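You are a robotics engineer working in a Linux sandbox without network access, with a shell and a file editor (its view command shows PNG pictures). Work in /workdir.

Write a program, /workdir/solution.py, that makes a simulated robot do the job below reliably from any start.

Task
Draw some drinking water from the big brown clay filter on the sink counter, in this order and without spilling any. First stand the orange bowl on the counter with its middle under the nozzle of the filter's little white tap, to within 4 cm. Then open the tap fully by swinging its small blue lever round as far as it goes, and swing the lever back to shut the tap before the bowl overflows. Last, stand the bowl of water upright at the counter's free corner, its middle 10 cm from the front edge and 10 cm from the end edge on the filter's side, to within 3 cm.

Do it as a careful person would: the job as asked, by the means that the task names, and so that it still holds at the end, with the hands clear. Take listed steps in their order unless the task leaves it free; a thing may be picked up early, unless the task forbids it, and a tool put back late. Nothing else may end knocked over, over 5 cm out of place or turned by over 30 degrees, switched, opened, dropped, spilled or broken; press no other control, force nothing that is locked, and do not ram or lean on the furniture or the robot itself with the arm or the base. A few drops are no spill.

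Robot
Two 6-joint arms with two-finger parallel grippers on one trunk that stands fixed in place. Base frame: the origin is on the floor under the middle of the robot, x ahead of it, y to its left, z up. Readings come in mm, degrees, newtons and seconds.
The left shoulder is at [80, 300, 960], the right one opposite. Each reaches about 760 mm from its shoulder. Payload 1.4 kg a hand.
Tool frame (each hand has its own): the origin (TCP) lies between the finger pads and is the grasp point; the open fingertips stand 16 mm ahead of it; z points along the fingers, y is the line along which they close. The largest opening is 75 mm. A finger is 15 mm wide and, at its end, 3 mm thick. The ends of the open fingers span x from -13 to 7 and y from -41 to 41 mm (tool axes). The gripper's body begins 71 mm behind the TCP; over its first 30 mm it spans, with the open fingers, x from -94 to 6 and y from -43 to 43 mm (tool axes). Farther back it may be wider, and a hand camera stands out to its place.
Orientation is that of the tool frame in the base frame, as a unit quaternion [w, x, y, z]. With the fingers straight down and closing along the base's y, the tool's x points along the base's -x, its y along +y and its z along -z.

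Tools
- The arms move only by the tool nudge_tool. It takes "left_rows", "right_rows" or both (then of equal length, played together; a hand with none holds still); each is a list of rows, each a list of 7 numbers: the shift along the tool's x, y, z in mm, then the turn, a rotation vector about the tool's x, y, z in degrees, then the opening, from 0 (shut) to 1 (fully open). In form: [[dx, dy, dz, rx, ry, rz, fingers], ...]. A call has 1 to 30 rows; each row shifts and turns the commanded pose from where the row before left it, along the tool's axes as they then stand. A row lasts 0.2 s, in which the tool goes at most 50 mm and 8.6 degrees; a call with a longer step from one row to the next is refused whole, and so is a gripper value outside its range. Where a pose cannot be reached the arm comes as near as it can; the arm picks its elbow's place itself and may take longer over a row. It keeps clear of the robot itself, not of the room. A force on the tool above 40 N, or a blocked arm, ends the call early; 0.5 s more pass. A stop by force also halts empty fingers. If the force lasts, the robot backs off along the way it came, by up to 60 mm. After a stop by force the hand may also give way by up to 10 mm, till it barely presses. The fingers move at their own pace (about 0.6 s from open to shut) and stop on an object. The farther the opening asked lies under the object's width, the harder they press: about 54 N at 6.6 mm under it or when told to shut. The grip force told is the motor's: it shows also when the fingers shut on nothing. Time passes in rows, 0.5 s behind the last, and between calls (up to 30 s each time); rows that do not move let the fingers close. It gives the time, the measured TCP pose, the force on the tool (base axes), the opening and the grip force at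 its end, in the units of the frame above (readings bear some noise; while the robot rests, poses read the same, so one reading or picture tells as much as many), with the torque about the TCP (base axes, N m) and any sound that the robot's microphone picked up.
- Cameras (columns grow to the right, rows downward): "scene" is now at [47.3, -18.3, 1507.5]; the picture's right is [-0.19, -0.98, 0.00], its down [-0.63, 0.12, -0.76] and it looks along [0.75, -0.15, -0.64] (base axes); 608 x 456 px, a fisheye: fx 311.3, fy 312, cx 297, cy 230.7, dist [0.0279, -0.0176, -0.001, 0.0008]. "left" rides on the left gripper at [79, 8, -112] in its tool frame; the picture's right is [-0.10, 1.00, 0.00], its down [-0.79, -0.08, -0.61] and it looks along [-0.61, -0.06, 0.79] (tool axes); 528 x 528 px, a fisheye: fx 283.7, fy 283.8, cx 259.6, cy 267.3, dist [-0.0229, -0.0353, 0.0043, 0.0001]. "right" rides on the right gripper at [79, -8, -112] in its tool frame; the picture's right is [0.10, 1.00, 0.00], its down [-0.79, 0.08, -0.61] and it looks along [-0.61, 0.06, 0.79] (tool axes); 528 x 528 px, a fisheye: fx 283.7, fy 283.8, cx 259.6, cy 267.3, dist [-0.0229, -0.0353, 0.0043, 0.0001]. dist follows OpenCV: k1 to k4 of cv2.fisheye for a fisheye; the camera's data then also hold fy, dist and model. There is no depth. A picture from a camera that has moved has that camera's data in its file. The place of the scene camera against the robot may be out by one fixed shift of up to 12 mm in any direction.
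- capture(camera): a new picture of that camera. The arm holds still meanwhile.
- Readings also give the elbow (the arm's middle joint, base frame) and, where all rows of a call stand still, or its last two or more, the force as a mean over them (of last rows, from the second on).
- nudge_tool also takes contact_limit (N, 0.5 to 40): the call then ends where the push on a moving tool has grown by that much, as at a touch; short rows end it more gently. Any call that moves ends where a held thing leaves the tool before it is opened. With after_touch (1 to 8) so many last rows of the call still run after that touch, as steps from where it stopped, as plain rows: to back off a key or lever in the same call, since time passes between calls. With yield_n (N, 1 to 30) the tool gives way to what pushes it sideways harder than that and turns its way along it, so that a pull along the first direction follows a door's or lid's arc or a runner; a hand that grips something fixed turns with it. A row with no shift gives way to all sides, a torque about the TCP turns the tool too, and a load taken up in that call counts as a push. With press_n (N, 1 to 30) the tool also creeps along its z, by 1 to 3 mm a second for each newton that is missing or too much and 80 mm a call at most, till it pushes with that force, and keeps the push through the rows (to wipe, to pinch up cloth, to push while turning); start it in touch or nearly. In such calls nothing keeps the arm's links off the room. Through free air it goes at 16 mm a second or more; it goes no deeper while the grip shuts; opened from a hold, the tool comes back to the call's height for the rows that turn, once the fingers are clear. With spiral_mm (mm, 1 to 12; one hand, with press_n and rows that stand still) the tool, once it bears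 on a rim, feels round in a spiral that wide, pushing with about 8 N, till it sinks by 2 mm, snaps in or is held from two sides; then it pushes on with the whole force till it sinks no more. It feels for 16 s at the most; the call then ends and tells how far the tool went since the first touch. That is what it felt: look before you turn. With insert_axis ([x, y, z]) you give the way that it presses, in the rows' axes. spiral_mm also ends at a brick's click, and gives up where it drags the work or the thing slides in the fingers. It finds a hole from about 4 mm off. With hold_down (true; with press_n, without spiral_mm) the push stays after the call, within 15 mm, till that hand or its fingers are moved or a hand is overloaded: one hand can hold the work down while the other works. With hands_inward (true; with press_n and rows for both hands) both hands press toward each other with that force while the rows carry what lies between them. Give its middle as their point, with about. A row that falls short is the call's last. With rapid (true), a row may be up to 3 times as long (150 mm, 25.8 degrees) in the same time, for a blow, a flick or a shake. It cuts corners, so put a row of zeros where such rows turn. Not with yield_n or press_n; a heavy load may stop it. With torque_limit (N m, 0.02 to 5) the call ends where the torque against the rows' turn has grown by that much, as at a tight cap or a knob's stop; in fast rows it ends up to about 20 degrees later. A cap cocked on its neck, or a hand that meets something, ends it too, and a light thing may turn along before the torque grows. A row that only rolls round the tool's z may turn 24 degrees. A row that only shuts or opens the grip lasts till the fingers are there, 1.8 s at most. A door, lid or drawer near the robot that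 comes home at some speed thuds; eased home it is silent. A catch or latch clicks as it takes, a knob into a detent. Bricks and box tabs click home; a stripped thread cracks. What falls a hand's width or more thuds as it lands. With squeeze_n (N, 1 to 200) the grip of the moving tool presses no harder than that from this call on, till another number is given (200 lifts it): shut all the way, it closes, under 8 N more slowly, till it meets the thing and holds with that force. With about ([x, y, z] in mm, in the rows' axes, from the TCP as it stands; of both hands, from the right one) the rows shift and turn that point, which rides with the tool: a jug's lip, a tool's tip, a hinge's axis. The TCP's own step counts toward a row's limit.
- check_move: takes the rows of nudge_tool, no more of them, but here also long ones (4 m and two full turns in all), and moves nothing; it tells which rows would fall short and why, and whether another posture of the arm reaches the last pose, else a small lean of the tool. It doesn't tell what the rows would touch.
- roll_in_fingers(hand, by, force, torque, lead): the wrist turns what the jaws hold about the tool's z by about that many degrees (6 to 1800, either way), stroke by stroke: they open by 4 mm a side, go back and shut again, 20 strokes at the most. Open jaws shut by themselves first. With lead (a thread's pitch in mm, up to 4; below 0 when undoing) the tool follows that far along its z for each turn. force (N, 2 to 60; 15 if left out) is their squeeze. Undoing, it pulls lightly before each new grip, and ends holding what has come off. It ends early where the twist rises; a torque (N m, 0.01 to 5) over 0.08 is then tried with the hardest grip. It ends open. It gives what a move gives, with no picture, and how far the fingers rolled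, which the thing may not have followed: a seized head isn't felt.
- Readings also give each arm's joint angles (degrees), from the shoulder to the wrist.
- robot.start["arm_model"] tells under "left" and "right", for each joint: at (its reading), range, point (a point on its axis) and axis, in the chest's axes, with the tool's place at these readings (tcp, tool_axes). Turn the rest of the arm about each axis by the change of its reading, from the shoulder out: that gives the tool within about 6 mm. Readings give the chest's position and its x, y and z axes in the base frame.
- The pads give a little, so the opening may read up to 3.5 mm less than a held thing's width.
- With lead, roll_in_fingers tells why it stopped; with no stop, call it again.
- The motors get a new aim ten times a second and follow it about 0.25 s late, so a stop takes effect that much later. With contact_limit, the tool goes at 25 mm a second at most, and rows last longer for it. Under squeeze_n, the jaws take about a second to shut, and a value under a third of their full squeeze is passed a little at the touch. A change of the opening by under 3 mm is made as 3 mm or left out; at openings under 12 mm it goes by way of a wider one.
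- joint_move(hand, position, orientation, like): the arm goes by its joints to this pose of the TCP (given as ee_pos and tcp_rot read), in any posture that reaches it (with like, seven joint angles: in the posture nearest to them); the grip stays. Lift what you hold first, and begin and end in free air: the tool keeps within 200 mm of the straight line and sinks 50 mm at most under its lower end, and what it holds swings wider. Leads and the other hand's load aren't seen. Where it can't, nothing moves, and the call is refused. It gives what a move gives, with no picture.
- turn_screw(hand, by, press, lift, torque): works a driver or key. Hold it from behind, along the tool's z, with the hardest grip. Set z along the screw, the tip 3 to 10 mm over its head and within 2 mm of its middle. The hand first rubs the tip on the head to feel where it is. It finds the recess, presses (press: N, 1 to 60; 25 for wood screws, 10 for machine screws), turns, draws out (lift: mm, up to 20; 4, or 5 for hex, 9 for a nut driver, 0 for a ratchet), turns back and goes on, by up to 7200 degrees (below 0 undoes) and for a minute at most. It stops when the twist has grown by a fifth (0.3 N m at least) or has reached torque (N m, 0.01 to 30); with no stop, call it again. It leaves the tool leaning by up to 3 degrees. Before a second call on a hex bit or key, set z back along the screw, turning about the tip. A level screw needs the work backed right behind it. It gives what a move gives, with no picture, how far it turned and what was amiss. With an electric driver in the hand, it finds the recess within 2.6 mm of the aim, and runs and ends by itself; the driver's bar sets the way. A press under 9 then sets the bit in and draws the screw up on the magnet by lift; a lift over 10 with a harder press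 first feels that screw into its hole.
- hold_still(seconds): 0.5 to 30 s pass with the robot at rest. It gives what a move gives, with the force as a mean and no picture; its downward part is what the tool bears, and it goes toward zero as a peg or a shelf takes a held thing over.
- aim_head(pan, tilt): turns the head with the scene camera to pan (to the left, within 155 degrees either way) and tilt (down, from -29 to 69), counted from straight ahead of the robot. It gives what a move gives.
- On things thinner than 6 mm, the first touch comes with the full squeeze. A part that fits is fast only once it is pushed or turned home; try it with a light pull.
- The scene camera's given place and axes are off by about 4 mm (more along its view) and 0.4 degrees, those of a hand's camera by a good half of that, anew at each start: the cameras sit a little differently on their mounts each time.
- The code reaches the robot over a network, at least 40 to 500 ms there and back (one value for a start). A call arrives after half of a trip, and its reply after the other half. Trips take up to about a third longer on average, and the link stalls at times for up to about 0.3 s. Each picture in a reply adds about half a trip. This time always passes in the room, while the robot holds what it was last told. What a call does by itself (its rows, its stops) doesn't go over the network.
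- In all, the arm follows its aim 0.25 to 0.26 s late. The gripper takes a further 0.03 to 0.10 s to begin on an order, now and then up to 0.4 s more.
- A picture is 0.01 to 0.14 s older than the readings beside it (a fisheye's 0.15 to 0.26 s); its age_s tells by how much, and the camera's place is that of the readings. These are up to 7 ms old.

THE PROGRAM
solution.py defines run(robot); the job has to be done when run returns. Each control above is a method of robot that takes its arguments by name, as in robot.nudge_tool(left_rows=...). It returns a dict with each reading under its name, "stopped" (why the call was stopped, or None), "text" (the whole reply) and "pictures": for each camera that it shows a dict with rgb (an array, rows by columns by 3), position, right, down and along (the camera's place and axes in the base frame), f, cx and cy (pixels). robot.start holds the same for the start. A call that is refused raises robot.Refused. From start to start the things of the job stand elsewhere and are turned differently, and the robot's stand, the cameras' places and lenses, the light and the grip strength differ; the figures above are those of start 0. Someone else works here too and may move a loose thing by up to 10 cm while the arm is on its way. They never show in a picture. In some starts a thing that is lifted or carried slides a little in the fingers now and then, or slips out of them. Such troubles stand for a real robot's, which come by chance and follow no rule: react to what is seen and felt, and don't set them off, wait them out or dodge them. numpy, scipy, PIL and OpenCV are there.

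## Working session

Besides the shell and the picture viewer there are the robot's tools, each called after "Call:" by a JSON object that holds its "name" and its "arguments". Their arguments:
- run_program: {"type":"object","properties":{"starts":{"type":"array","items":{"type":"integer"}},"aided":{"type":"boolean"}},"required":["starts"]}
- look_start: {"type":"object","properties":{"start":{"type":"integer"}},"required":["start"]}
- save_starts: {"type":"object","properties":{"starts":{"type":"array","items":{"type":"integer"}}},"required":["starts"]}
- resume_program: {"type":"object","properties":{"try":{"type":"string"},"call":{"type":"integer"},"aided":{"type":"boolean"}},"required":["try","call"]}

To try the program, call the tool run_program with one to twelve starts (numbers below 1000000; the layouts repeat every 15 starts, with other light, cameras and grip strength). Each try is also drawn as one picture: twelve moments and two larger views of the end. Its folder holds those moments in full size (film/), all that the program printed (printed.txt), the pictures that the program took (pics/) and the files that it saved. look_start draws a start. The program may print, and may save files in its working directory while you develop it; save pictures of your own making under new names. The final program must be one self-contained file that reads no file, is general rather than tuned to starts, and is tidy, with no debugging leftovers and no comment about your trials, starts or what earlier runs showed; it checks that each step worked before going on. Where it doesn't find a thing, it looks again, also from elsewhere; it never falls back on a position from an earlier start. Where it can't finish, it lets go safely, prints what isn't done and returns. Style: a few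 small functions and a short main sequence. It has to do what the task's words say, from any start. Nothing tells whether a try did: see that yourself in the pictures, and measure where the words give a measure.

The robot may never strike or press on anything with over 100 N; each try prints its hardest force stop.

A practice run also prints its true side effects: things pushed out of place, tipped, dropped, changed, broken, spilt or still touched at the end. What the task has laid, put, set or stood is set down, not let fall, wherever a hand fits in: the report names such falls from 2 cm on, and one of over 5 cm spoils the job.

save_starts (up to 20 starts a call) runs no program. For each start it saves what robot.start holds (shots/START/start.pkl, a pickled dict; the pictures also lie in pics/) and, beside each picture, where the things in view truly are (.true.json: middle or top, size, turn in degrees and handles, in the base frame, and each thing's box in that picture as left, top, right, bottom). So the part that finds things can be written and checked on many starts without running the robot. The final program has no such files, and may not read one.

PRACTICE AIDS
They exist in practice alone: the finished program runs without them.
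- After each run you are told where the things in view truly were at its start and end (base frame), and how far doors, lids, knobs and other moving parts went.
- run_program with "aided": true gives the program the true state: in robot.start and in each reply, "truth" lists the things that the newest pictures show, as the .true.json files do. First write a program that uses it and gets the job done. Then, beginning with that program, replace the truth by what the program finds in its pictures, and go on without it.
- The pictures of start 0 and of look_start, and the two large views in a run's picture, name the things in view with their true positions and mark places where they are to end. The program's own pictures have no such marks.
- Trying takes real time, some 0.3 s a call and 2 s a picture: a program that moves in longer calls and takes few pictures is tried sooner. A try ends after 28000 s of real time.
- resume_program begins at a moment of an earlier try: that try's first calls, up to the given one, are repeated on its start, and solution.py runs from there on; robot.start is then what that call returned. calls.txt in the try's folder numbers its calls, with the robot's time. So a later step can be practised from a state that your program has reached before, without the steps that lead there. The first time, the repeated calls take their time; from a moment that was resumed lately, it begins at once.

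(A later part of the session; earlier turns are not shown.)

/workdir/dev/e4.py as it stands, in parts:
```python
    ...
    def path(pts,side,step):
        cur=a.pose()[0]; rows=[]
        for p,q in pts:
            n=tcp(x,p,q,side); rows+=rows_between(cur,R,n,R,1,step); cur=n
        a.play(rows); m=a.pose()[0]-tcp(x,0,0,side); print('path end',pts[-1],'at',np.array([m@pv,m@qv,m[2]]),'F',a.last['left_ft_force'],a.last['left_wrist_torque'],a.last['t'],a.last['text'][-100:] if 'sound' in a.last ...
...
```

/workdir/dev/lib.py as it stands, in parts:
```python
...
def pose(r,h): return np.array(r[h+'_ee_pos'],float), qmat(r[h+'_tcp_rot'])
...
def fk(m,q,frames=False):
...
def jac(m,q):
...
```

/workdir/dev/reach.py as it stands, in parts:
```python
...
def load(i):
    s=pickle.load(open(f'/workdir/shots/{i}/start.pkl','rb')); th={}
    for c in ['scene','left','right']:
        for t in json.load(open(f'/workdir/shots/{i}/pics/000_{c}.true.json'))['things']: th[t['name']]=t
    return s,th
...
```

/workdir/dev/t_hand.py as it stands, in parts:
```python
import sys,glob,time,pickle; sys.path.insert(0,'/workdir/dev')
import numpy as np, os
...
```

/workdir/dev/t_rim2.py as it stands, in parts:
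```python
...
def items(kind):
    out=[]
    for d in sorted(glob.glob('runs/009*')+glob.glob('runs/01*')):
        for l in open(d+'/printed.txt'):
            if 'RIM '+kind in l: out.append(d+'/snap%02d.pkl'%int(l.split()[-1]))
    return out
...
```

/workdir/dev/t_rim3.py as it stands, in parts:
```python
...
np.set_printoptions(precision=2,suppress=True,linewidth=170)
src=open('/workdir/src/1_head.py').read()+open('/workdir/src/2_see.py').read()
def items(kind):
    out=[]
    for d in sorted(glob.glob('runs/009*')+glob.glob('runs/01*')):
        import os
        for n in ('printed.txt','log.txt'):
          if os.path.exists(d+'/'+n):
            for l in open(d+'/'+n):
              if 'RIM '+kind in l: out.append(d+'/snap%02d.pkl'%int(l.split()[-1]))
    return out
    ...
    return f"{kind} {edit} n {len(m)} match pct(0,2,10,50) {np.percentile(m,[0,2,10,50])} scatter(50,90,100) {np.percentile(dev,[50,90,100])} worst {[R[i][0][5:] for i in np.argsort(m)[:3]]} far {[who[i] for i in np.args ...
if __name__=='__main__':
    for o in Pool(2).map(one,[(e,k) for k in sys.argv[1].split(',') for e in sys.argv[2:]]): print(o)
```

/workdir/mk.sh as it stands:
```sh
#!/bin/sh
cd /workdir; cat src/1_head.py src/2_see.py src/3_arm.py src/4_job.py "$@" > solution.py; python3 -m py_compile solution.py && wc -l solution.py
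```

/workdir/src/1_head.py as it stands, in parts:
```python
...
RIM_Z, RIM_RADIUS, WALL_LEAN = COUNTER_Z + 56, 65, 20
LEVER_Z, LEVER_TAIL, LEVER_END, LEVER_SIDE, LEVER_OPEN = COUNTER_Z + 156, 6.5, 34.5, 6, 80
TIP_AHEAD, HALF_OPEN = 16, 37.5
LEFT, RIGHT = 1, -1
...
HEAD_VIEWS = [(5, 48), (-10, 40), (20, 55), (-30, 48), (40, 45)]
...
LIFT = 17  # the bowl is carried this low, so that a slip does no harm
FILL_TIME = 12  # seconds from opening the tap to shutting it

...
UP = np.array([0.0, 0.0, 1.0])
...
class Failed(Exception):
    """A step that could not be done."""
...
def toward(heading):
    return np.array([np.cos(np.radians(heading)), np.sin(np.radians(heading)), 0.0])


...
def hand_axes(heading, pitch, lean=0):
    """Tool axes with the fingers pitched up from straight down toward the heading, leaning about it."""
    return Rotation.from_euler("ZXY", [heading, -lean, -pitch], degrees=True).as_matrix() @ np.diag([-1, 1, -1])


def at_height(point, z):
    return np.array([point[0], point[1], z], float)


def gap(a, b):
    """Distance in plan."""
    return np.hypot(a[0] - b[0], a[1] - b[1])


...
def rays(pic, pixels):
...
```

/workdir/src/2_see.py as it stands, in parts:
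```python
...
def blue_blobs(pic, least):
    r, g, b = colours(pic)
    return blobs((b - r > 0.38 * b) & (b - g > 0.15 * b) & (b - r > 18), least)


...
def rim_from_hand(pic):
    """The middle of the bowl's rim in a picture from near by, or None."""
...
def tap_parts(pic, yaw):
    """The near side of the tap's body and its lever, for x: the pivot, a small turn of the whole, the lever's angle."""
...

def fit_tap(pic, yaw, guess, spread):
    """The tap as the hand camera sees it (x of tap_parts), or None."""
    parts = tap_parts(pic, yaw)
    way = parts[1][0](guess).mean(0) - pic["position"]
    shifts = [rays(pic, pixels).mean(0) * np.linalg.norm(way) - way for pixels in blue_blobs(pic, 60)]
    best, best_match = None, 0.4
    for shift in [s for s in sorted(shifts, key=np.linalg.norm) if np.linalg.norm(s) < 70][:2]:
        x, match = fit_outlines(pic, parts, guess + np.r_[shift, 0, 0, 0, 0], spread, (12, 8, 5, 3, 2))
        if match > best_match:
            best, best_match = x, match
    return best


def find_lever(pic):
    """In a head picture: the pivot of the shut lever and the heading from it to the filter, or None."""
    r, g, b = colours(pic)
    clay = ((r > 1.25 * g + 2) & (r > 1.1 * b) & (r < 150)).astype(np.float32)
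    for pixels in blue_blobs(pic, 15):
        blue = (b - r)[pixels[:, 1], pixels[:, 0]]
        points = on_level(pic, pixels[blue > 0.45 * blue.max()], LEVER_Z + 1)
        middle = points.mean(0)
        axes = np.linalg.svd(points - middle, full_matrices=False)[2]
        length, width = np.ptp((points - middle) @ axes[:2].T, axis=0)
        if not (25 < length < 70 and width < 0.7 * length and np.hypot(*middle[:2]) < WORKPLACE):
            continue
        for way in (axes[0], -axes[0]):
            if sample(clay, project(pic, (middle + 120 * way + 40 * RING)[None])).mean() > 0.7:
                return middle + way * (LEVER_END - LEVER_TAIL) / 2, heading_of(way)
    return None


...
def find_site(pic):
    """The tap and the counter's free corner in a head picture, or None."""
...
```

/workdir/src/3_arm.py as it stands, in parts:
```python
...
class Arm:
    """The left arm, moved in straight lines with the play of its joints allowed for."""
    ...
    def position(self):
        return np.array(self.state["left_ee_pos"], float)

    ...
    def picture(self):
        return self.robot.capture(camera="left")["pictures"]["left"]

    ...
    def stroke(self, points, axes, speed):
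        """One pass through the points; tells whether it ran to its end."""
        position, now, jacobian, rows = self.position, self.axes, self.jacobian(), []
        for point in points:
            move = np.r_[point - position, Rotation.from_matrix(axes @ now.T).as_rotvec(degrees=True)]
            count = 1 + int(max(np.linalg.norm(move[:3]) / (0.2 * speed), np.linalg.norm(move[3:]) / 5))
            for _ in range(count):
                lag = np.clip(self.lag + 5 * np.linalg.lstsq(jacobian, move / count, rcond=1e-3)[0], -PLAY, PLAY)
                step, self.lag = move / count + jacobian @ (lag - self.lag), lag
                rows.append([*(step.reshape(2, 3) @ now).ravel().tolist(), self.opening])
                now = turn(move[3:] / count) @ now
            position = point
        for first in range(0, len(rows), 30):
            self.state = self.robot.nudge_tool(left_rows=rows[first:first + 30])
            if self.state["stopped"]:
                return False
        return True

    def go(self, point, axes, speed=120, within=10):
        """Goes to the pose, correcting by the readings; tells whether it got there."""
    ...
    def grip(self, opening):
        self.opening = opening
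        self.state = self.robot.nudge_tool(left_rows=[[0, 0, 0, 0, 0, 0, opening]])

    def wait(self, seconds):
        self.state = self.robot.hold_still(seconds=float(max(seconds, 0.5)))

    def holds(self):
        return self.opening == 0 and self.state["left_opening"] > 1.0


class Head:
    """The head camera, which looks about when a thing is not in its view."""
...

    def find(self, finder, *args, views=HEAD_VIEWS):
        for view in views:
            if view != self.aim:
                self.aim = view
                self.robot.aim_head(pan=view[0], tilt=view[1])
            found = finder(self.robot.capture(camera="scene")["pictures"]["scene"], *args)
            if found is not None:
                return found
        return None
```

```bash
cd /workdir && cat > src/4_job.py <<'EOF'


# ---------------------------------------------------------------- the bowl

def rim_grip(site, rim, up=0, back=0):
    """The pose that pinches the bowl's wall on its left side, or a pose above and behind that one."""
    heading = site.yaw + 35
    return rim + 60 * toward(heading + 90) - back * toward(heading) + (up - 10) * UP, hand_axes(heading, 56, WALL_LEAN)


def park(arm):
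    """Takes the hand back to where it hides nothing from the head."""
    arm.go(np.array([330.0, 320.0, 1060.0]), hand_axes(0, 50), within=30)


def take_bowl(arm, site, rim):
    """Closes in on the rim, looking anew at each stop, and pinches it; tells whether the bowl is held."""
    near = False
    for _ in range(6):
        arm.opening = 0.55
        if not arm.go(*rim_grip(site, rim, *((55, 15) if near else (90, 70))), within=5 if near else 15):
            return False
        seen = rim_from_hand(arm.picture())
        if seen is None:
            return False
        rim, moved = seen, np.linalg.norm(seen - rim)
        if near and moved < 12:
            if arm.go(*rim_grip(site, rim, 28), 60, 2.5) and arm.go(*rim_grip(site, rim), 40, 2.5):
                arm.grip(0)
            return arm.holds()
        near = moved < 45
    return False


def carry_bowl(arm, shift):
    """Lifts the bowl just off the counter and moves it by the shift, as far as the hold on it lasts."""
    start, axes = arm.position, arm.axes
    for place in np.linspace(start, start + shift, 2 + int(np.linalg.norm(shift) / 50)):
        if not (arm.go(place + LIFT * UP, axes, 45, 4) and arm.holds()):
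            return
    arm.go(place + 4 * UP, axes, 25, 4)


def leave_bowl(arm, site):
    """Lowers a held bowl till the counter bears it, opens the fingers, lifts them off the rim and draws back."""
    place, axes = arm.position, arm.axes
    for _ in range(6):
        height = arm.position[2]
        if not (arm.holds() and arm.stroke([at_height(place, height - 9)], axes, 25)) or height - arm.position[2] < 4:
            break
    arm.grip(0.55)
    place, axes = arm.position, arm.axes
    if not any(arm.go(place + 42 * UP, axes, 50, 6) for _ in range(2)):
        raise Failed("the hand does not come free of the bowl")
    arm.go(place + 90 * UP - 70 * toward(site.yaw + 35), axes, within=20)


def find_bowl(arm, head):
    rim = head.find(rim_from_head, HEAD_VIEWS[:1])
    if rim is None:
        park(arm)
        rim = head.find(rim_from_head)
    if rim is None:
        raise Failed("the bowl is not to be seen")
    return rim


def place_bowl(arm, head, site, goal, within, short):
    """Stands the bowl at the goal, aiming so much short of it; takes it up again till the head sees it there."""
    tries, rim = 7, find_bowl(arm, head)
    while gap(rim, goal) > within:
        if not tries:
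            raise Failed("the bowl could not be brought to its place")
        try:
            if take_bowl(arm, site, rim):
                held = head.find(rim_from_head, HEAD_VIEWS[:1])
                carry_bowl(arm, at_height(goal - short * toward(site.yaw) - (rim if held is None else held), 0))
        finally:
            leave_bowl(arm, site)
        tries, rim = tries - 1, find_bowl(arm, head)


# ---------------------------------------------------------------- the tap

class Lever:
    """Works the tap's lever with the open hand as a fork: its left finger opens, its right finger shuts.

    A fingertip's place is told from the pivot: so far out toward the hand, and so far to the right.
    Each swing starts with the lever between the fingers and ends beyond the lever's reach.
    """

    READY = (24, -30)
    OPENING = [(22, 10), (18, 22), (11, 34), (30, 34), (45, 20), (45, -30)]
    SHUTTING = [(-3, 45), (-3, 20), (8, 11), (16, 0), (23, -14), (24, -28), (30, -14), (46, -8), (46, 45)]

    def __init__(self, arm, site):
        self.arm, self.yaw, self.axes = arm, site.yaw, hand_axes(site.yaw + 20, 90)
        self.tap, self.picture = np.r_[site.tap, 0, 0, 0, 0], None

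    def tcp(self, out, right, finger=LEFT):
        return self.tap[:3] - self.axes @ [0, right + finger * HALF_OPEN, out + TIP_AHEAD] - 3 * UP

    def look(self, angles, spread):
        """Fits the tap anew, from these guesses of the lever's angle; tells whether it is seen."""
        self.picture = self.arm.picture()
        tap = fit_tap(self.picture, self.yaw, [np.r_[self.tap[:6], angle] for angle in angles], [30, 30, 30, *spread])
        if tap is not None:
            self.tap = tap
        return tap is not None

    def approach(self):
        """Brings the hand up to the shut lever; tells whether it is there, with the bowl seen under the nozzle."""
        self.arm.opening, under = 1.0, False
        for out, up, within in ((105, 30, 15), (60, 0, 5), (self.READY[0], 0, 2.5)):
            if not (self.arm.go(self.tcp(out, self.READY[1]) + up * UP, self.axes, 100, within)
                    and self.look([0], [2, 2, 2, 0.1])):
                return False
            rim = rim_from_hand(self.picture)
            if rim is not None:
                under = gap(rim, self.tap) < 38
        return under

    def swing(self, path, finger):
        """Swings the lever along the path; gives the angle at which it is then seen, or None."""
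        if not (self.arm.go(self.tcp(*self.READY), self.axes, 60, 3)
                and self.arm.stroke([self.tcp(*tip, finger) for tip in path], self.axes, 55)):
            self.back_off(50)
        return self.tap[6] if self.look([0, LEVER_OPEN / 2, LEVER_OPEN], [0.2, 0.2, 0.2, 30]) else None

    def back_off(self, out):
        """Draws the fingers straight back till they are so far from the pivot."""
        ahead = (self.arm.position - self.tcp(out, 0)) @ self.axes[:, 2]
        self.arm.go(self.arm.position - max(ahead, 0) * self.axes[:, 2], self.axes)


def draw_water(lever):
    """Opens the tap fully, lets it run and shuts it."""
    arm, began, angle = lever.arm, None, 0
    try:
        for _ in range(5):
            start = arm.state["t"]
            angle = lever.swing(lever.OPENING, LEFT)
            if began is None and (angle is None or angle > SEEN_SHUT):
                began = start
            if angle is not None and angle > SEEN_OPEN:
                arm.wait(began + FILL_TIME - arm.state["t"])
                return
            if began is not None and arm.state["t"] > began + FILL_TIME:
                break
        raise Failed("the lever is not seen at its stop")
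    finally:
        for _ in range(5):
            if angle is not None and angle < SEEN_SHUT:
                break
            angle = lever.swing(lever.SHUTTING, RIGHT)
        lever.back_off(110)
        if angle is None or angle >= SEEN_SHUT:
            raise Failed("the lever is not seen shut")


# ---------------------------------------------------------------- the job

def get_ready(arm, head):
    """Stands the bowl under the nozzle and brings the hand to the lever; gives the site and the lever."""
    for _ in range(3):
        park(arm)
        site = head.find(find_site)
        if site is None:
            raise Failed("the tap and the counter's corner are not to be seen")
        place_bowl(arm, head, site, site.tap, within=32, short=27)
        lever = Lever(arm, site)
        if lever.approach():
            return site, lever
        lever.back_off(110)
    raise Failed("the hand does not find the tap with the bowl under it")


def run(robot):
    arm, head = Arm(robot), Head(robot)
    to_do = ["stand the bowl under the tap", "open and shut the tap", "stand the bowl at the corner"]
    try:
        arm.go(arm.position + 100 * UP, arm.axes, within=25)
        site, lever = get_ready(arm, head)
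        to_do.pop(0)
        draw_water(lever)
        to_do.pop(0)
        place_bowl(arm, head, site, site.corner + 100 * (toward(site.yaw) + toward(site.yaw + 90)), within=16, short=5)
    except (Failed, robot.Refused) as trouble:
        print(f"Not done: {', '.join(to_do)} ({trouble}).")
    park(arm)
EOF
python3 - <<'EOF'
s=open('src/3_arm.py').read()
s=s.replace("def find(self, finder, *args, views=HEAD_VIEWS):","def find(self, finder, views=HEAD_VIEWS):").replace('["pictures"]["scene"], *args)','["pictures"]["scene"])')
open('src/3_arm.py','w').write(s)
s=open('src/1_head.py').read()
s=s.replace("FILL_TIME = 12 ","SEEN_SHUT, SEEN_OPEN = 4, 68  # the lever's angles that count as its stops in a picture\nFILL_TIME = 12 ")
open('src/1_head.py','w').write(s)
s=open('src/2_see.py').read()
i=s.index("def fit_tap"); j=s.index("def find_lever")
s=s[:i]+'''def fit_tap(pic, yaw, guesses, spread):
    """The tap as the hand camera sees it (x of tap_parts), from the guess that fits best; or None."""
    parts, patches = tap_parts(pic, yaw), [rays(pic, pixels).mean(0) for pixels in blue_blobs(pic, 60)]
    best, best_match = None, 0.4
    for guess in guesses:
        way = parts[1][0](guess).mean(0) - pic["position"]
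        shifts = sorted((patch * np.linalg.norm(way) - way for patch in patches), key=np.linalg.norm)
        for shift in [shift for shift in shifts[:2] if np.linalg.norm(shift) < 70]:
            x, match = fit_outlines(pic, parts, guess + np.r_[shift, 0, 0, 0, 0], np.array(spread), (12, 8, 5, 3, 2))
            if match > best_match:
                best, best_match = x, match
    return best


'''+s[j:]
open('src/2_see.py','w').write(s)
EOF
cat > dev/hooks.py <<'EOF'


# ======== DEV HOOKS
import pickle, sys
np.set_printoptions(precision=1, suppress=True, linewidth=170)
_S = dict(n=0, t=0, truth={}, match=[], calls=[], log=[])
def _note(r):
    _S['t'] = r.get('t', _S['t'])
    for t in r.get('truth', []) or []: _S['truth'][t['name']] = t
def _wrap(obj, name, after):
    f = getattr(obj, name) if not isinstance(obj, dict) else obj[name]
    def g(*a, **k):
        out = f(*a, **k); after(out, *a, **k); return out
    if isinstance(obj, dict): obj[name] = g
    else: setattr(obj, name, g)
def _p(*a): _S['log'].append(' '.join(map(str, ('%6.1f' % _S['t'], *a))))
def _stroke(ok, arm, points, axes, speed):
    _note(arm.state)
    _p(' stroke', np.array(points[-1]), 'err', arm.position - points[-1], 'rot %.1f' % np.linalg.norm(Rotation.from_matrix(axes @ arm.axes.T).as_rotvec(degrees=True)),
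       'F', arm.state['left_ft_force'], 'open', arm.state['left_opening'], 'elbow %.0f' % arm.state['left_joint angles'][3], '' if ok else 'STOPPED ' + str(arm.state['stopped']),
       [l for l in arm.state['text'].split('\n') if 'sound' in l] or '')
_wrap(Arm, 'stroke', _stroke)
_wrap(Arm, 'go', lambda ok, *a, **k: ok or _p(' GO FAILED'))
_wrap(Arm, 'grip', lambda o, arm, op: _p('grip', op, arm.state['left_opening'], arm.state['left_finger_force']))
G = globals()
_wrap(G, 'fit_outlines', lambda o, *a: _S['match'].append((o[0].round(1).tolist(), round(float(o[1]), 2))))
def _m():
    m, _S['match'] = _S['match'], []; return m
def _b():
    t = _S['truth'].get('bowl'); return t and (t['centre'], t['tilt'])
for _k in ('head', 'hand'):
    _wrap(G, 'rim_from_' + _k, lambda o, pic, _k=_k: _p('RIM', _k, _m(), 'NONE' if o is None else '', 'true', _b(), 'snap', _S['n']))
_wrap(G, 'fit_tap', lambda o, *a: _p('TAP', o, [(x[6], m) for x, m in _m()], 'true', _S['truth'].get('clay filter tap', {}).get('now'), 'snap', _S['n']))
_wrap(G, 'find_site', lambda o, *a: _p('SITE', o, 'true', _S['truth'].get('clay filter tap', {}).get('pivot')))
for _n in ('take_bowl', 'carry_bowl', 'leave_bowl', 'place_bowl', 'draw_water'):
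    _wrap(G, _n, lambda o, *a, _n=_n, **k: _p('==', _n, o))
class _Robot:
    def __init__(s, r): s._r = r
    def __getattr__(s, n): return getattr(s._r, n)
    def capture(s, camera):
        r = s._r.capture(camera=camera); _note(r); _S['n'] += 1
        pickle.dump({'reply': dict(r), 'cam': camera, 'tag': ''}, open('snap%02d.pkl' % _S['n'], 'wb')); return r
    def nudge_tool(s, **k):
        r = s._r.nudge_tool(**k); _S['calls'].append((k, {a: b for a, b in r.items() if a != 'pictures'})); return r
_run = run
def run(robot):
    try:
        _note(robot.start); _run(_Robot(robot))
        r = _Robot(robot); r.capture('scene'); _p('END', _b())
    finally:
        open('log.txt', 'w').write('\n'.join(_S['log']) + '\n')
        pickle.dump(({a: b for a, b in robot.start.items() if a != 'pictures'}, _S['calls']), open('calls.pkl', 'wb'))
EOF
./mk.sh dev/hooks.py
cat > /tmp/t_tap.py <<'EOF'
import sys,glob,pickle,re,time,numpy as np
np.set_printoptions(precision=1,suppress=True,linewidth=200)
exec(open('/workdir/src/1_head.py').read()+open('/workdir/src/2_see.py').read())
M=[]; f0=fit_outlines
def fit_outlines(*a):
    o=f0(*a); M.append((round(float(o[0][6]),1),round(float(o[1]),2))); return o
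for d in sorted(glob.glob('runs/009*')+glob.glob('runs/010*')):
    L=open(d+'/printed.txt').read().split('\n'); site=find_site(pickle.load(open(d+'/snap01.pkl','rb'))['reply']['pictures']['scene'])
    taps=[l for l in L if 'TAP' in l]
    if not taps: continue
    l=taps[2]; x=np.array(eval(l[l.index('[('):l.index(')]')+2])[0][0])
    for l in taps[3:6]:
        p=pickle.load(open(d+'/snap%02d.pkl'%int(l.split()[-1]),'rb'))['reply']['pictures']['left']; M.clear(); t=time.process_time()
        o=fit_tap(p,site.yaw,[np.r_[x[:6],a] for a in (0,40,80)],[30,30,30,.2,.2,.2,30])
        print(d[5:],l.split('true')[-1],None if o is None else (o-x)[[0,1,2,6]],M,'%.2fs'%(time.process_time()-t))
EOF
python3 /tmp/t_tap.py
```

```text
617 solution.py
009_start2  80.0 snap 14 [ 2.2  1.9  0.1 81.6] [(10.5, 0.27), (46.6, 0.28), (81.6, 0.57)] 0.21s
009_start2  -0.0 snap 15 [-0.9  0.2 -1.3  0. ] [(0.0, 0.77), (34.0, 0.29), (95.1, 0.31)] 0.19s
010_start0  80.0 snap 10 [-2.3  0.2  0.7 83.5] [(7.3, 0.17), (46.7, 0.25), (83.5, 0.52)] 0.21s
010_start0  -0.0 snap 11 [-2.6 -2.5 -0.  -1.3] [(-1.3, 0.72), (48.6, 0.28), (66.5, 0.27)] 0.20s
010_start1  80.0 snap 10 [-0.2  3.4 -0.1 74.3] [(6.0, 0.21), (49.3, 0.22), (74.3, 0.65)] 0.20s
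010_start1  80.0 snap 11 [ 0.1  2.9  0.2 73.7] [(-0.5, 0.2), (51.8, 0.28), (73.7, 0.68)] 0.20s
010_start1  -0.0 snap 12 [ 0.2 -0.2  0.7  0.5] [(0.5, 0.73), (49.3, 0.28), (85.8, 0.35)] 0.20s
010_start12  80.0 snap 10 [-1.9  0.5 -0.2 75.2] [(8.7, 0.21), (49.4, 0.3), (75.2, 0.7)] 0.20s
010_start12  -0.0 snap 11 [-3.3 -2.4  0.7 -1. ] [(-1.0, 0.75), (47.6, 0.25), (85.7, 0.28)] 0.20s
010_start13  80.0 snap 10 [ 0.3  0.8  1.3 81. ] [(11.2, 0.28), (48.6, 0.32), (81.0, 0.63)] 0.20s
010_start13  -0.0 snap 11 [-2.2 -2.6  2.2  0.2] [(0.2, 0.79), (40.4, 0.26), (85.8, 0.3)] 0.20s
010_start14  80.0 snap 10 [ 0.8  2.8 -0.8 82.8] [(6.0, 0.21), (51.7, 0.35), (82.8, 0.56)] 0.20s
010_start14  -0.0 snap 11 [-0.   0.4  1.2 -0. ] [(-0.0, 0.78), (45.8, 0.27), (86.7, 0.33)] 0.19s
010_start3  80.0 snap 25 [-0.9  1.9  1.2 82.4] [(5.0, 0.26), (50.4, 0.31), (82.4, 0.6)] 0.20s
010_start3  -0.0 snap 26 [-0.3 -0.6  0.8  0.1] [(0.1, 0.78), (40.6, 0.27), (92.1, 0.35)] 0.19s
010_start4  80.0 snap 10 [ 0.2  2.7  0.8 82. ] [(7.6, 0.25), (32.9, 0.23), (82.0, 0.54)] 0.20s
010_start4  -0.0 snap 11 [-0.3  0.4 -0.4  0.4] [(0.4, 0.76), (33.9, 0.32), (92.8, 0.32)] 0.20s
010_start6  80.0 snap 10 [-4.9  2.9 -0.9 77.6] [(14.8, 0.2), (48.6, 0.25), (77.6, 0.7)] 0.20s
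010_start6  -0.0 snap 11 [-0.7 -2.   0.8 -1. ] [(-1.0, 0.77), (26.5, 0.33), (102.7, 0.28)] 0.19s
010_start7  80.0 snap 19 [ 1.6  2.8  3.3 81.4] [(20.3, 0.24), (49.9, 0.34), (81.4, 0.54)] 0.20s
010_start7  -0.0 snap 20 [-0.6 -0.2  2.8 -0.7] [(-0.7, 0.73), (27.4, 0.32), (103.0, 0.23)] 0.19s
010_start8  80.0 snap 10 [-0.6  0.1 -0.5 74.9] [(15.7, 0.3), (49.8, 0.32), (74.9, 0.67)] 0.21s
010_start8  80.0 snap 11 [ 0.6  0.1  0.4 73.6] [(15.8, 0.28), (49.4, 0.24), (73.6, 0.65)] 0.21s
010_start8  -0.0 snap 12 [-1.7 -2.   2.9 -0.6] [(-0.6, 0.73), (31.4, 0.26), (85.5, 0.26)] 0.20s
010_start9  -0.0 snap 10 [-1.6  3.2  0.6 36.8] [(-11.5, 0.25), (36.8, 0.44), (63.5, 0.3)] 0.20s
010_start9  -0.0 snap 11 [-1.4  3.5  1.  35.7] [(-31.7, 0.19), (0.9, 0.3), (35.7, 0.44), (36.4, 0.28), (92.3, 0.23), (86.7, 0.17)] 0.41s
010_start9  -0.0 snap 12 [ 5.3 11.  -2.7 35.8] [(-24.4, 0.23), (35.8, 0.5), (93.5, 0.23)] 0.20s
```

Call:
{"name": "run_program", "arguments": {"starts": [9,12,11,6,10], "aided": true}}

```text
start 9: the program ran to its end; ended at 95 s after 73 calls; force stops 3, the hardest at 40 N; side effects: none; picture: runs/011_start9/film.png
truly, at the start (base frame, mm): bowl middle [607.0, 52.0, 898.0], turned -162.0 degrees; sink counter near end top [573.0, -64.0, 870.0], turned -45.0 degrees; clay filter tap middle [615.0, -141.0, 1026.0], turned to 0.0 degrees (shut 0.0, open 80.0); clay water filter middle [732.0, -258.0, 995.0], turned -135.0 degrees
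truly, at the end (base frame, mm): bowl middle [616.0, -130.0, 898.0], turned -158.0 degrees; sink counter near end top [573.0, -64.0, 870.0], turned -45.0 degrees; clay filter tap middle [615.0, -141.0, 1026.0], turned to -0.0 degrees (shut 0.0, open 80.0); clay water filter middle [732.0, -258.0, 995.0], turned -135.0 degrees
truly, parts that move: clay filter tap turns from 0 (shut) to 80 (open) degrees: 0 at the start, 0 to 72.5 on the way, -0 at the end; sink window lever turns from 0 (shut) to 60 (open) degrees: -0 at the start, -0 to -0 on the way, -0 at the end
Not done: stand the bowl at the corner (the hand does not come free of the bowl).

start 12: the program ran to its end; ended at 140 s after 87 calls; force stops 0; side effects: none; picture: runs/011_start12/film.png
truly, at the start (base frame, mm): bowl middle [614.0, -2.0, 898.0], turned 125.0 degrees; sink counter near end top [573.0, -64.0, 870.0], turned -45.0 degrees; clay filter tap middle [615.0, -141.0, 1026.0], turned to 0.0 degrees (shut 0.0, open 80.0); clay water filter middle [732.0, -258.0, 995.0], turned -135.0 degrees
truly, at the end (base frame, mm): bowl middle [476.0, -105.0, 898.0], turned 133.0 degrees; sink counter near end top [573.0, -64.0, 870.0], turned -45.0 degrees; clay filter tap middle [615.0, -141.0, 1026.0], turned to -0.0 degrees (shut 0.0, open 80.0); clay water filter middle [732.0, -258.0, 995.0], turned -135.0 degrees
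truly, parts that move: clay filter tap turns from 0 (shut) to 80 (open) degrees: 0 at the start, 0 to 80 on the way, -0 at the end; sink window lever turns from 0 (shut) to 60 (open) degrees: -0 at the start, -0 to -0 on the way, -0 at the end

start 11: the program ran to its end; ended at 116 s after 88 calls; force stops 0; side effects: none; picture: runs/011_start11/film.png
truly, at the start (base frame, mm): bowl middle [564.0, 171.0, 898.0], turned 14.0 degrees; sink counter near end top [600.0, 110.0, 870.0], turned 0.0 degrees; clay filter tap middle [685.0, 85.0, 1026.0], turned to 0.0 degrees (shut 0.0, open 80.0); used coffee cup middle [752.0, 388.0, 760.0], turned 70.0 degrees
truly, at the end (base frame, mm): bowl middle [571.0, 1.0, 898.0], turned 11.0 degrees; sink counter near end top [600.0, 110.0, 870.0], turned 0.0 degrees; clay filter tap middle [685.0, 85.0, 1026.0], turned to -0.0 degrees (shut 0.0, open 80.0)
truly, parts that move: clay filter tap turns from 0 (shut) to 80 (open) degrees: 0 at the start, 0 to 80 on the way, -0 at the end; sink window lever turns from 0 (shut) to 60 (open) degrees: -0 at the start, -0 to -0 on the way, -0 at the end

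start 6: the program ran to its end; ended at 115 s after 73 calls; force stops 0; side effects: none; picture: runs/011_start6/film.png
truly, at the start (base frame, mm): bowl middle [624.0, 204.0, 898.0], turned 165.0 degrees; sink counter near end top [643.0, 148.0, 870.0], turned -45.0 degrees; clay filter tap middle [686.0, 71.0, 1026.0], turned to 0.0 degrees (shut 0.0, open 80.0)
truly, at the end (base frame, mm): bowl middle [559.0, 98.0, 898.0], turned 165.0 degrees; sink counter near end top [643.0, 148.0, 870.0], turned -45.0 degrees; clay filter tap middle [686.0, 71.0, 1026.0], turned to -0.0 degrees (shut 0.0, open 80.0)
truly, parts that move: clay filter tap turns from 0 (shut) to 80 (open) degrees: 0 at the start, 0 to 80 on the way, -0 at the end

start 10: the program ran to its end; ended at 81 s after 64 calls; force stops 0; side effects: none; picture: runs/011_start10/film.png
truly, at the start (base frame, mm): bowl middle [466.0, 186.0, 898.0], turned 118.0 degrees; sink counter near end top [502.0, 148.0, 870.0], turned -45.0 degrees; clay filter tap middle [544.0, 71.0, 1026.0], turned to 0.0 degrees (shut 0.0, open 80.0); clay water filter middle [661.0, -46.0, 995.0], turned -135.0 degrees
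truly, at the end (base frame, mm): bowl middle [410.0, 104.0, 898.0], turned 112.0 degrees; sink counter near end top [502.0, 148.0, 870.0], turned -45.0 degrees; clay filter tap middle [544.0, 71.0, 1026.0], turned to -0.0 degrees (shut 0.0, open 80.0); clay water filter middle [661.0, -46.0, 995.0], turned -135.0 degrees
truly, parts that move: clay filter tap turns from 0 (shut) to 80 (open) degrees: 0 at the start, 0 to 80 on the way, -0 at the end
```

```bash
cd /workdir && sed -n '/== place_bowl/,$p' runs/011_start9/log.txt | cut -c1-230
```

```text
  33.3 == place_bowl None
  35.5  stroke [ 523.3 -111.1 1054. ] err [1.  1.3 1.8] rot 0.4 F [0.4, -0.1, -0.3] open 74.8 elbow 94  
  35.5 TAP [ 616.1 -161.2 1062.9   -0.2   -1.8   -1.    -0. ] [(-0.0, 0.68)] true 0.0 snap 7
  35.5 RIM hand [([618.0, -148.4, 962.8, -2.7, -4.7], 1.0)]  true ([621.0, -135.0, 898.0], 0) snap 7
  36.7  stroke [ 544.1 -135.8 1059.9] err [-0.4  0.7  4.1] rot 0.6 F [-6.6, 7.1, -1.1] open 74.8 elbow 83  
  36.7 TAP [ 619.  -162.6 1055.6   -0.9   -3.1   -0.3    0. ] [(0.0, 0.78)] true 0.0 snap 8
  36.7 RIM hand [([618.4, -148.8, 954.6, -2.3, -3.7], 1.0)]  true ([621.0, -135.0, 898.0], 0) snap 8
  38.0  stroke [ 579.6 -152.5 1052.6] err [-12.8   1.    1.9] rot 3.0 F [-21.2, 15.3, 1.7] open 74.8 elbow 69  
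  39.0  stroke [ 579.6 -152.5 1052.6] err [-10.3   7.2  -6.4] rot 5.9 F [1.0, -1.1, 0.6] open 74.8 elbow 69 STOPPED stopped in row 1 (left hand): the force on the tool passed its limit at 40 N (the readings are from after the stop
  39.0  GO FAILED
  40.4  stroke [ 502.6 -114.1 1046.2] err [-0.3 -3.1  3.3] rot 1.8 F [7.1, -7.1, -1.1] open 74.8 elbow 99  
  45.0  stroke [ 330.  320. 1060.] err [-1.1  2.5 -2.8] rot 0.8 F [-0.4, -2.0, -1.7] open 74.8 elbow 122  
  45.0 SITE Site(tap=array([ 636.5, -157. , 1027. ]), corner=array([ 339.4, -116.2,  870. ]), yaw=np.float64(-45.93786796102143)) true [625.0, -151.0, 1025.0]
  45.0 RIM head [([627.4, -142.1], 0.9)]  true ([621.0, -135.0, 898.0], 0) snap 10
  45.0 == place_bowl None
  50.6  stroke [ 524.4 -110.9 1054. ] err [-2.4  2.   7.5] rot 0.8 F [-6.3, 7.1, 0.1] open 74.8 elbow 95  
  50.6 TAP [ 618.5 -162.8 1059.4   -0.5   -2.1    0.    -0. ] [(-0.0, 0.69)] true -0.0 snap 11
  50.6 RIM hand [([618.2, -148.9, 959.0, -2.6, -4.1], 1.0)]  true ([621.0, -135.0, 898.0], 0) snap 11
  51.8  stroke [ 546.9 -136.3 1056.4] err [ 2.5 -3.6 -2. ] rot 0.5 F [-5.0, 7.8, -0.8] open 74.8 elbow 82  
  51.8 TAP [ 618.6 -160.9 1058.8   -1.3   -3.4    0.2    0. ] [(0.0, 0.78)] true -0.0 snap 12
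  51.8 RIM hand [([617.2, -147.3, 957.3, -2.6, -3.9], 1.0)]  true ([621.0, -135.0, 898.0], 0) snap 12
  53.0  stroke [ 579.4 -150.1 1055.8] err [-1.2 -1.9  0. ] rot 0.4 F [-9.5, 8.8, -0.6] open 74.8 elbow 69  
  53.0 TAP [ 620.9 -156.9 1055.2   -1.7   -3.2    0.8    0. ] [(0.0, 0.77)] true 0.3 snap 13
  53.0 RIM hand [([621.0, -144.1, 954.1, -2.6, -4.1], 1.0)]  true ([621.0, -135.0, 898.0], 0) snap 13
  54.0  stroke [ 581.6 -146.2 1052.2] err [ 1.1 -0.2 -1.5] rot 0.2 F [0.8, -0.1, 1.1] open 74.8 elbow 70  
  57.9  stroke [ 562.7 -137.  1052.2] err [-1.1 -1.6 -8.4] rot 1.1 F [4.1, -5.4, -0.7] open 74.8 elbow 79  
  57.9 TAP [ 621.2 -156.5 1059.4   -1.7   -3.2    0.8   62.9] [(5.7, 0.2), (62.9, 0.62), (63.1, 0.62)] true 60.9 snap 14
  59.4  stroke [ 581.9 -145.8 1056.4] err [-0.1  1.5  8.1] rot 1.0 F [-1.4, 2.6, 0.4] open 74.8 elbow 70  
  60.1  stroke [ 581.9 -145.8 1056.4] err [ 0.1 -0.3 -0.4] rot 0.2 F [-5.5, 5.9, -0.2] open 74.8 elbow 70  
  64.1  stroke [ 563.  -136.6 1056.4] err [-0.2 -1.4 -7.6] rot 1.2 F [4.5, -6.4, 0.9] open 74.8 elbow 78  
  64.1 TAP [ 621.1 -156.7 1058.6   -1.7   -3.2    0.8   75.9] [(8.5, 0.29), (54.5, 0.29), (75.9, 0.62)] true 72.5 snap 15
  66.8  stroke [ 581.9 -145.9 1055.6] err [-1.3  0.6 13.5] rot 1.9 F [-6.2, 5.5, -0.1] open 74.8 elbow 70  
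  67.8  stroke [ 581.9 -145.9 1055.6] err [-0.4 -0.7 -1.1] rot 0.5 F [-2.9, 2.4, 0.9] open 74.8 elbow 70  
  73.0  stroke [ 562.1 -136.3 1055.6] err [ 1.8  1.2 -4.8] rot 0.7 F [-8.2, 8.3, -0.9] open 74.8 elbow 79  
  73.0 TAP [ 618.1 -160.8 1057.8   -1.7   -3.2    0.8   -0.5] [(-0.5, 0.79), (41.5, 0.29), (135.5, 0.27)] true -0.0 snap 16
  74.4  stroke [ 504.6 -106.2 1050.8] err [ 0.7 -2.7 -3. ] rot 0.4 F [6.7, -6.1, -1.1] open 74.8 elbow 100  
  74.4 == draw_water None
  74.4 RIM head [([1490.3, 993.5], 0.8)] NONE true ([621.0, -135.0, 898.0], 0) snap 17
  79.1  stroke [ 330.  320. 1060.] err [-2.3  4.2 -2. ] rot 0.5 F [1.0, -2.3, -0.4] open 74.8 elbow 122  
  79.1 RIM head [([627.2, -142.0], 0.88)]  true ([621.0, -135.0, 898.0], 0) snap 18
  83.7  stroke [ 569.9  -69.8 1006. ] err [3.3 1.3 7.4] rot 0.7 F [-0.9, 0.8, -0.1] open 41.7 elbow 59  
  83.7 RIM hand [([621.4, -154.0, 951.8, -2.8, -3.8], 1.0)]  true ([621.0, -135.0, 898.0], 0) snap 19
  85.1  stroke [618.  -92.2 996.8] err [-3.1 -2.5 15.2] rot 1.8 F [-2.1, 1.5, -0.8] open 41.7 elbow 19  
  85.9  stroke [618.  -92.2 996.8] err [ -3.6   3.2 -22.1] rot 2.9 F [-0.9, 1.3, -2.6] open 41.7 elbow 18  
  86.7  stroke [618.  -92.2 996.8] err [ -3.9   1.4 -11.4] rot 1.6 F [-9.5, 7.8, -2.0] open 41.7 elbow 20  
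  87.5  stroke [618.  -92.2 996.8] err [-10.    5.9 -41.5] rot 5.8 F [-27.3, 20.8, -13.5] open 41.7 elbow 24  
  87.5  GO FAILED
  87.5 == take_bowl False
  87.5 grip 0.55 41.7 0.1
  89.0  stroke [608.1 -86.3 997.5] err [ -1.3   0.1 -45.4] rot 0.6 F [-9.6, 7.1, -3.1] open 41.7 elbow 24 STOPPED stopped in row 2 (left hand): the force on the tool passed its limit at 40 N (the readings are from after the stop);
  89.0  GO FAILED
  89.9  stroke [608.1 -86.3 997.5] err [ -8.7   3.8 -78.7] rot 5.1 F [7.2, -5.0, -1.4] open 41.7 elbow 24 STOPPED stopped in row 2 (left hand): the force on the tool passed its limit at 40 N (the readings are from after the stop);
  89.9  GO FAILED
  94.9  stroke [ 330.  320. 1060.] err [0.9 3.7 6.8] rot 3.5 F [0.5, -0.3, 0.6] open 41.7 elbow 122  
  94.9 END ([616.0, -130.0, 898.0], 0)
```

View /workdir/runs/011_start9/film.png

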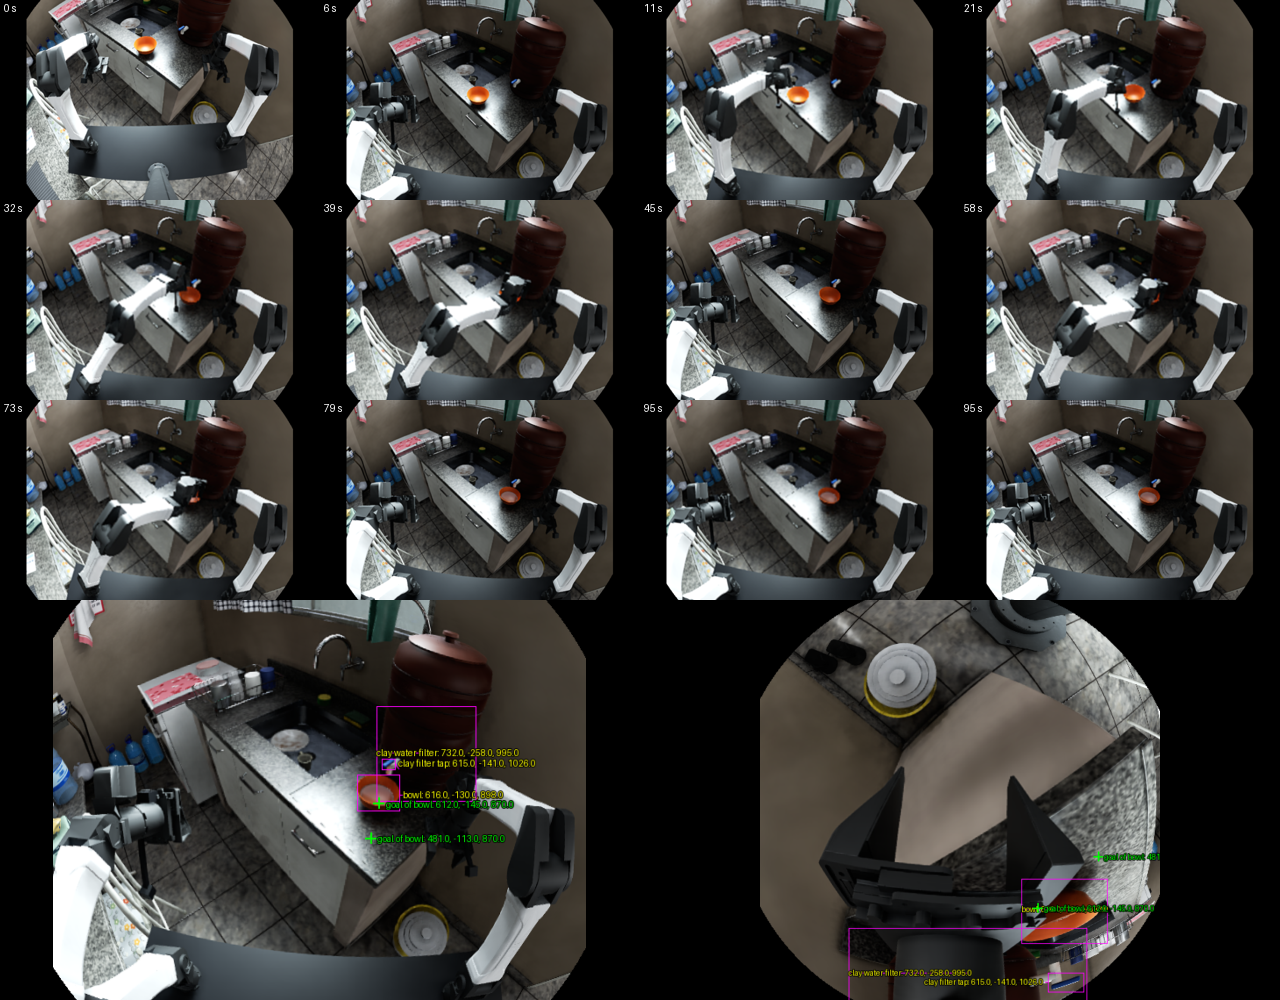

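```bash
cd /workdir && cat dev/lib.py | head -60; python3 - <<'EOF'
import pickle,numpy as np
s,calls=pickle.load(open('runs/011_start9/calls.pkl','rb'))
for side in ('left','right'):
    for k,v in s['arm_model'][side].items(): print(side,k,v)
print(calls[5][1]['text'])
EOF
```

```text
import numpy as np, cv2, pickle, json
from scipy.spatial.transform import Rotation as Rot
from scipy.optimize import least_squares
np.set_printoptions(precision=1, suppress=True, linewidth=160)
def unit(v): v=np.asarray(v,float); return v/np.linalg.norm(v,axis=-1,keepdims=True)
def qmat(q): return Rot.from_quat(q,scalar_first=True).as_matrix()
def pose(r,h): return np.array(r[h+'_ee_pos'],float), qmat(r[h+'_tcp_rot'])
DOWN=np.diag([-1.,1,-1])
def tool(heading,pitch,roll=0):
    "pitch: degrees up from straight down"
    return Rot.from_euler('ZY',[heading,-pitch],degrees=True).as_matrix()@DOWN@Rot.from_euler('z',roll,degrees=True).as_matrix()
def cam_axes(p): return np.array([p['right'],p['down'],p['along']],float)
def proj_c(p,c):
    c=np.atleast_2d(c); r=np.hypot(c[:,0],c[:,1]); th=np.arctan2(r,c[:,2]); k=p['dist']
    d=th*(1+k[0]*th**2+k[1]*th**4+k[2]*th**6+k[3]*th**8)/np.maximum(r,1e-9)
    return np.c_[p['cx']+p['f']*d*c[:,0],p['cy']+p['fy']*d*c[:,1]]
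def project(p,P): return proj_c(p,(np.atleast_2d(P)-p['position'])@cam_axes(p).T)
def rays_c(p,px):
    px=np.atleast_2d(px).astype(float); x=(px[:,0]-p['cx'])/p['f']; y=(px[:,1]-p['cy'])/p['fy']; d=np.hypot(x,y); th=d.copy(); k=p['dist']
    for _ in range(12): th=np.minimum(d/(1+k[0]*th**2+k[1]*th**4+k[2]*th**6+k[3]*th**8),1.6)
    s=np.sin(th)/np.maximum(d,1e-9)
    return np.c_[x*s,y*s,np.cos(th)]
def rays(p,px): return rays_c(p,px)@cam_axes(p)
def onplane(p,px,z):
    d=rays(p,px); return p['position']+d*((z-p['position'][2])/d[:,2])[:,None]
def rows_between(p0,R0,p1,R1,g,step=25,turn=6):
    rv=Rot.from_matrix(R0.T@R1).as_rotvec(); n=max(1,int(np.ceil(max(np.linalg.norm(p1-p0)/step,np.degrees(np.linalg.norm(rv))/turn))))
    rows=[]
    for i in range(n):
        R=R0@Rot.from_rotvec(rv*i/n).as_matrix()
        rows.append([*map(float,R.T@(p1-p0)/n),*map(float,np.degrees(rv)/n),float(g)])
    return rows
def fk(m,q,frames=False):
    R=np.eye(3); t=np.zeros(3); out=[]
    for a,p,q0,qi in zip(m['axis'],m['point'],m['at'],q):
        out.append(R@np.array(p)+t+[0,0,960])
        if np.linalg.norm(a)<.5: continue
        Rj=Rot.from_rotvec(unit(a)*np.radians(qi-q0)).as_matrix(); p=np.array(p)
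        t=t+R@(p-Rj@p); R=R@Rj
    P=R@np.array(m['tcp'])+t+[0,0,960]; Q=R@np.array(m['tool_axes']).T
    return (P,Q,out) if frames else (P,Q)
def ik(m,P,Q,q0=None):
    idx=[0,1,3,4,5,6]; rg=np.array(m['range'])[idx]
    def full(x): q=np.zeros(7); q[idx]=x; return q
    def f(x):
        p,R=fk(m,full(x)); return np.r_[p-P,200*Rot.from_matrix(R.T@Q).as_rotvec()]
    x0=np.array(m['at'] if q0 is None else q0)[idx]
    s=least_squares(f,np.clip(x0,rg[:,0]+.1,rg[:,1]-.1),bounds=(rg[:,0],rg[:,1]))
    return full(s.x),np.linalg.norm(s.fun)
def jac(m,q):
    R=np.eye(3); t=np.zeros(3); ax=[]
    for a,p,q0,qi in zip(m['axis'],m['point'],m['at'],q):
        if np.linalg.norm(a)<.5: continue
        p=np.array(p); ax.append((R@unit(a),R@p+t)); Rj=Rot.from_rotvec(unit(a)*np.radians(qi-q0)).as_matrix()
        t=t+R@(p-Rj@p); R=R@Rj
    P=R@np.array(m['tcp'])+t
    return np.array([np.r_[np.cross(a,P-p),a] for a,p in ax]).T
left at [0.08, 26.72, 0.0, 93.03, 59.61, 90.37, -0.33]
left range [[-148.0, 173.0], [-88.0, 118.0], [0.0, 0.0], [2.0, 175.0], [-88.0, 88.0], [2.0, 178.0], [-118.0, 118.0]]
left point [[60.0, 300.0, -40.9], [80.0, 299.9, 0.0], [80.0, 299.9, 0.0], [198.7, 299.8, 235.8], [441.2, 299.4, 166.3], [481.5, 299.4, 92.8], [442.4, 299.7, 57.0]]
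left axis [[0.0, 0.0, -1.0], [0.0014, 1.0, 0.0], [0.0, 0.0, 0.0], [0.0014, 1.0, 0.0], [0.0014, 1.0, 0.0], [0.9999, -0.0014, 0.0112], [-0.0112, -0.0064, 0.9999]]
left slides [False, False, False, False, False, False, False]
left tcp [399.9, 300.8, -74.5]
left tool_axes [[-0.9999, 0.0072, -0.0112], [0.0071, 1.0, 0.0065], [0.0112, 0.0064, -0.9999]]
right at [0.22, 26.78, 0.0, 93.32, 59.8, 89.54, -0.35]
right range [[-148.0, 173.0], [-88.0, 118.0], [0.0, 0.0], [2.0, 175.0], [-88.0, 88.0], [2.0, 178.0], [-118.0, 118.0]]
right point [[60.0, -300.0, -40.9], [80.0, -299.9, 0.0], [80.0, -299.9, 0.0], [198.9, -299.5, 235.7], [441.0, -298.5, 164.7], [480.6, -298.4, 90.8], [441.2, -298.3, 55.4]]
right axis [[0.0, 0.0, 1.0], [-0.0038, 1.0, 0.0], [0.0, 0.0, 0.0], [-0.0038, 1.0, 0.0], [-0.0038, 1.0, 0.0], [-1.0, -0.0038, -0.0017], [0.0017, 0.0081, -1.0]]
right slides [False, False, False, False, False, False, False]
right tcp [397.4, -297.6, -75.6]
right tool_axes [[-1.0, -0.0098, -0.0017], [-0.0098, 0.9999, 0.0081], [0.0017, 0.0081, -1.0]]
t: 12.3
left_ee_pos: [617.1, 100.3, 957.5]
left_tcp_rot: [0.444, -0.002, 0.874, -0.195]
left_ft_force: [-1.4, -0.7, 2.1]
left_wrist_torque: [0.03, 0.12, 0.05]
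left_opening: 40.9
left_finger_force: 0.1
left_joint angles: [16.6, 33.7, 0.0, 83.9, 4.5, 84.2, 20.1]
left_elbow: [220.0, 252.0, 1180.1]
right_ee_pos: [397.5, -297.5, 884.4]
right_tcp_rot: [0.001, -0.005, 1.0, 0.004]
right_ft_force: [-0.5, 0.6, 0.0]
right_wrist_torque: [0.01, 0.0, 0.03]
right_opening: 75.0
right_finger_force: 0.0
right_joint angles: [0.2, 26.8, 0.0, 93.3, 59.8, 89.5, -0.3]
right_elbow: [199.0, -298.9, 1195.9]
left joints allow a turn about the tool's z of: [140.0, -100.0]
chest position: [0.0, 0.1, 960.0]
chest axes: [[1.0, 0.0, 0.0], [0.0, 1.0, 0.0], [0.0, 0.0, 1.0]]
head pan, tilt: [5.0, 48.1]
```

```bash
cd /workdir && cat > dev/play.py <<'EOF'
import sys,glob; sys.path.insert(0,'/workdir/dev')
from lib import *
def data(d):
    s,calls=pickle.load(open(d+'/calls.pkl','rb')); m=s['arm_model']['left']; P,R=pose(s,'left'); out=[]; q0=np.array(s['left_joint angles'])
    for k,r in calls:
        if 'left_rows' not in k: continue
        if r['stopped']: break
        for row in k['left_rows']:
            P=P+R@row[:3]; R=R@Rot.from_rotvec(row[3:6],degrees=True).as_matrix()
        p,Q=pose(r,'left'); q=np.array(r['left_joint angles']); J=jac(m,q)
        e=np.degrees(np.linalg.solve(J,np.r_[P-p,Rot.from_matrix(R@Q.T).as_rotvec()]))
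        tau=J.T@np.r_[np.array(r['left_ft_force'])/1000,r['left_wrist_torque']]
        _,_,fr=fk(m,q,True); rad=[np.hypot(*(x-fr[1])[:2]) for x in (fr[3],fr[4],p)]
        out.append(dict(t=r['t'],e=e,tau=tau,q=np.delete(q,2),dq=np.delete(q-q0,2),open=r['left_opening'],rad=rad,p=p,rows=k['left_rows'])); q0=q
    return out
if __name__=='__main__':
    import matplotlib; matplotlib.use('Agg'); import matplotlib.pyplot as plt
    fig,ax=plt.subplots(3,6,figsize=(20,11))
    for d in sorted(glob.glob('runs/011*')):
        D=[x for x in data(d) if x['open']>15]; e=np.array([x['e'] for x in D]); tau=np.array([x['tau'] for x in D]); dq=np.array([x['dq'] for x in D]); rad=np.array([x['rad'] for x in D])
        for i in range(6):
            ax[0,i].plot(tau[:,i],e[:,i],'.'); ax[0,i].set_title('e vs tau %d'%i)
            mv=np.abs(dq[:,i])>0.4
            ax[1,i].scatter(rad[mv,1],e[mv,i],c=np.sign(dq[mv,i]),cmap='bwr',s=9); ax[1,i].set_title('e vs wrist radius')
            ax[2,i].scatter(rad[mv,1],tau[mv,i],c=np.sign(dq[mv,i]),cmap='bwr',s=9); ax[2,i].set_title('tau vs wrist radius')
    plt.tight_layout(); plt.savefig('/tmp/p.png',dpi=75)
EOF
python3 dev/play.py
```

```text
Traceback (most recent call last):
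  File "/workdir/dev/play.py", line 17, in <module>
    import matplotlib; matplotlib.use('Agg'); import matplotlib.pyplot as plt
    ^^^^^^^^^^^^^^^^^
ModuleNotFoundError: No module named 'matplotlib'
```

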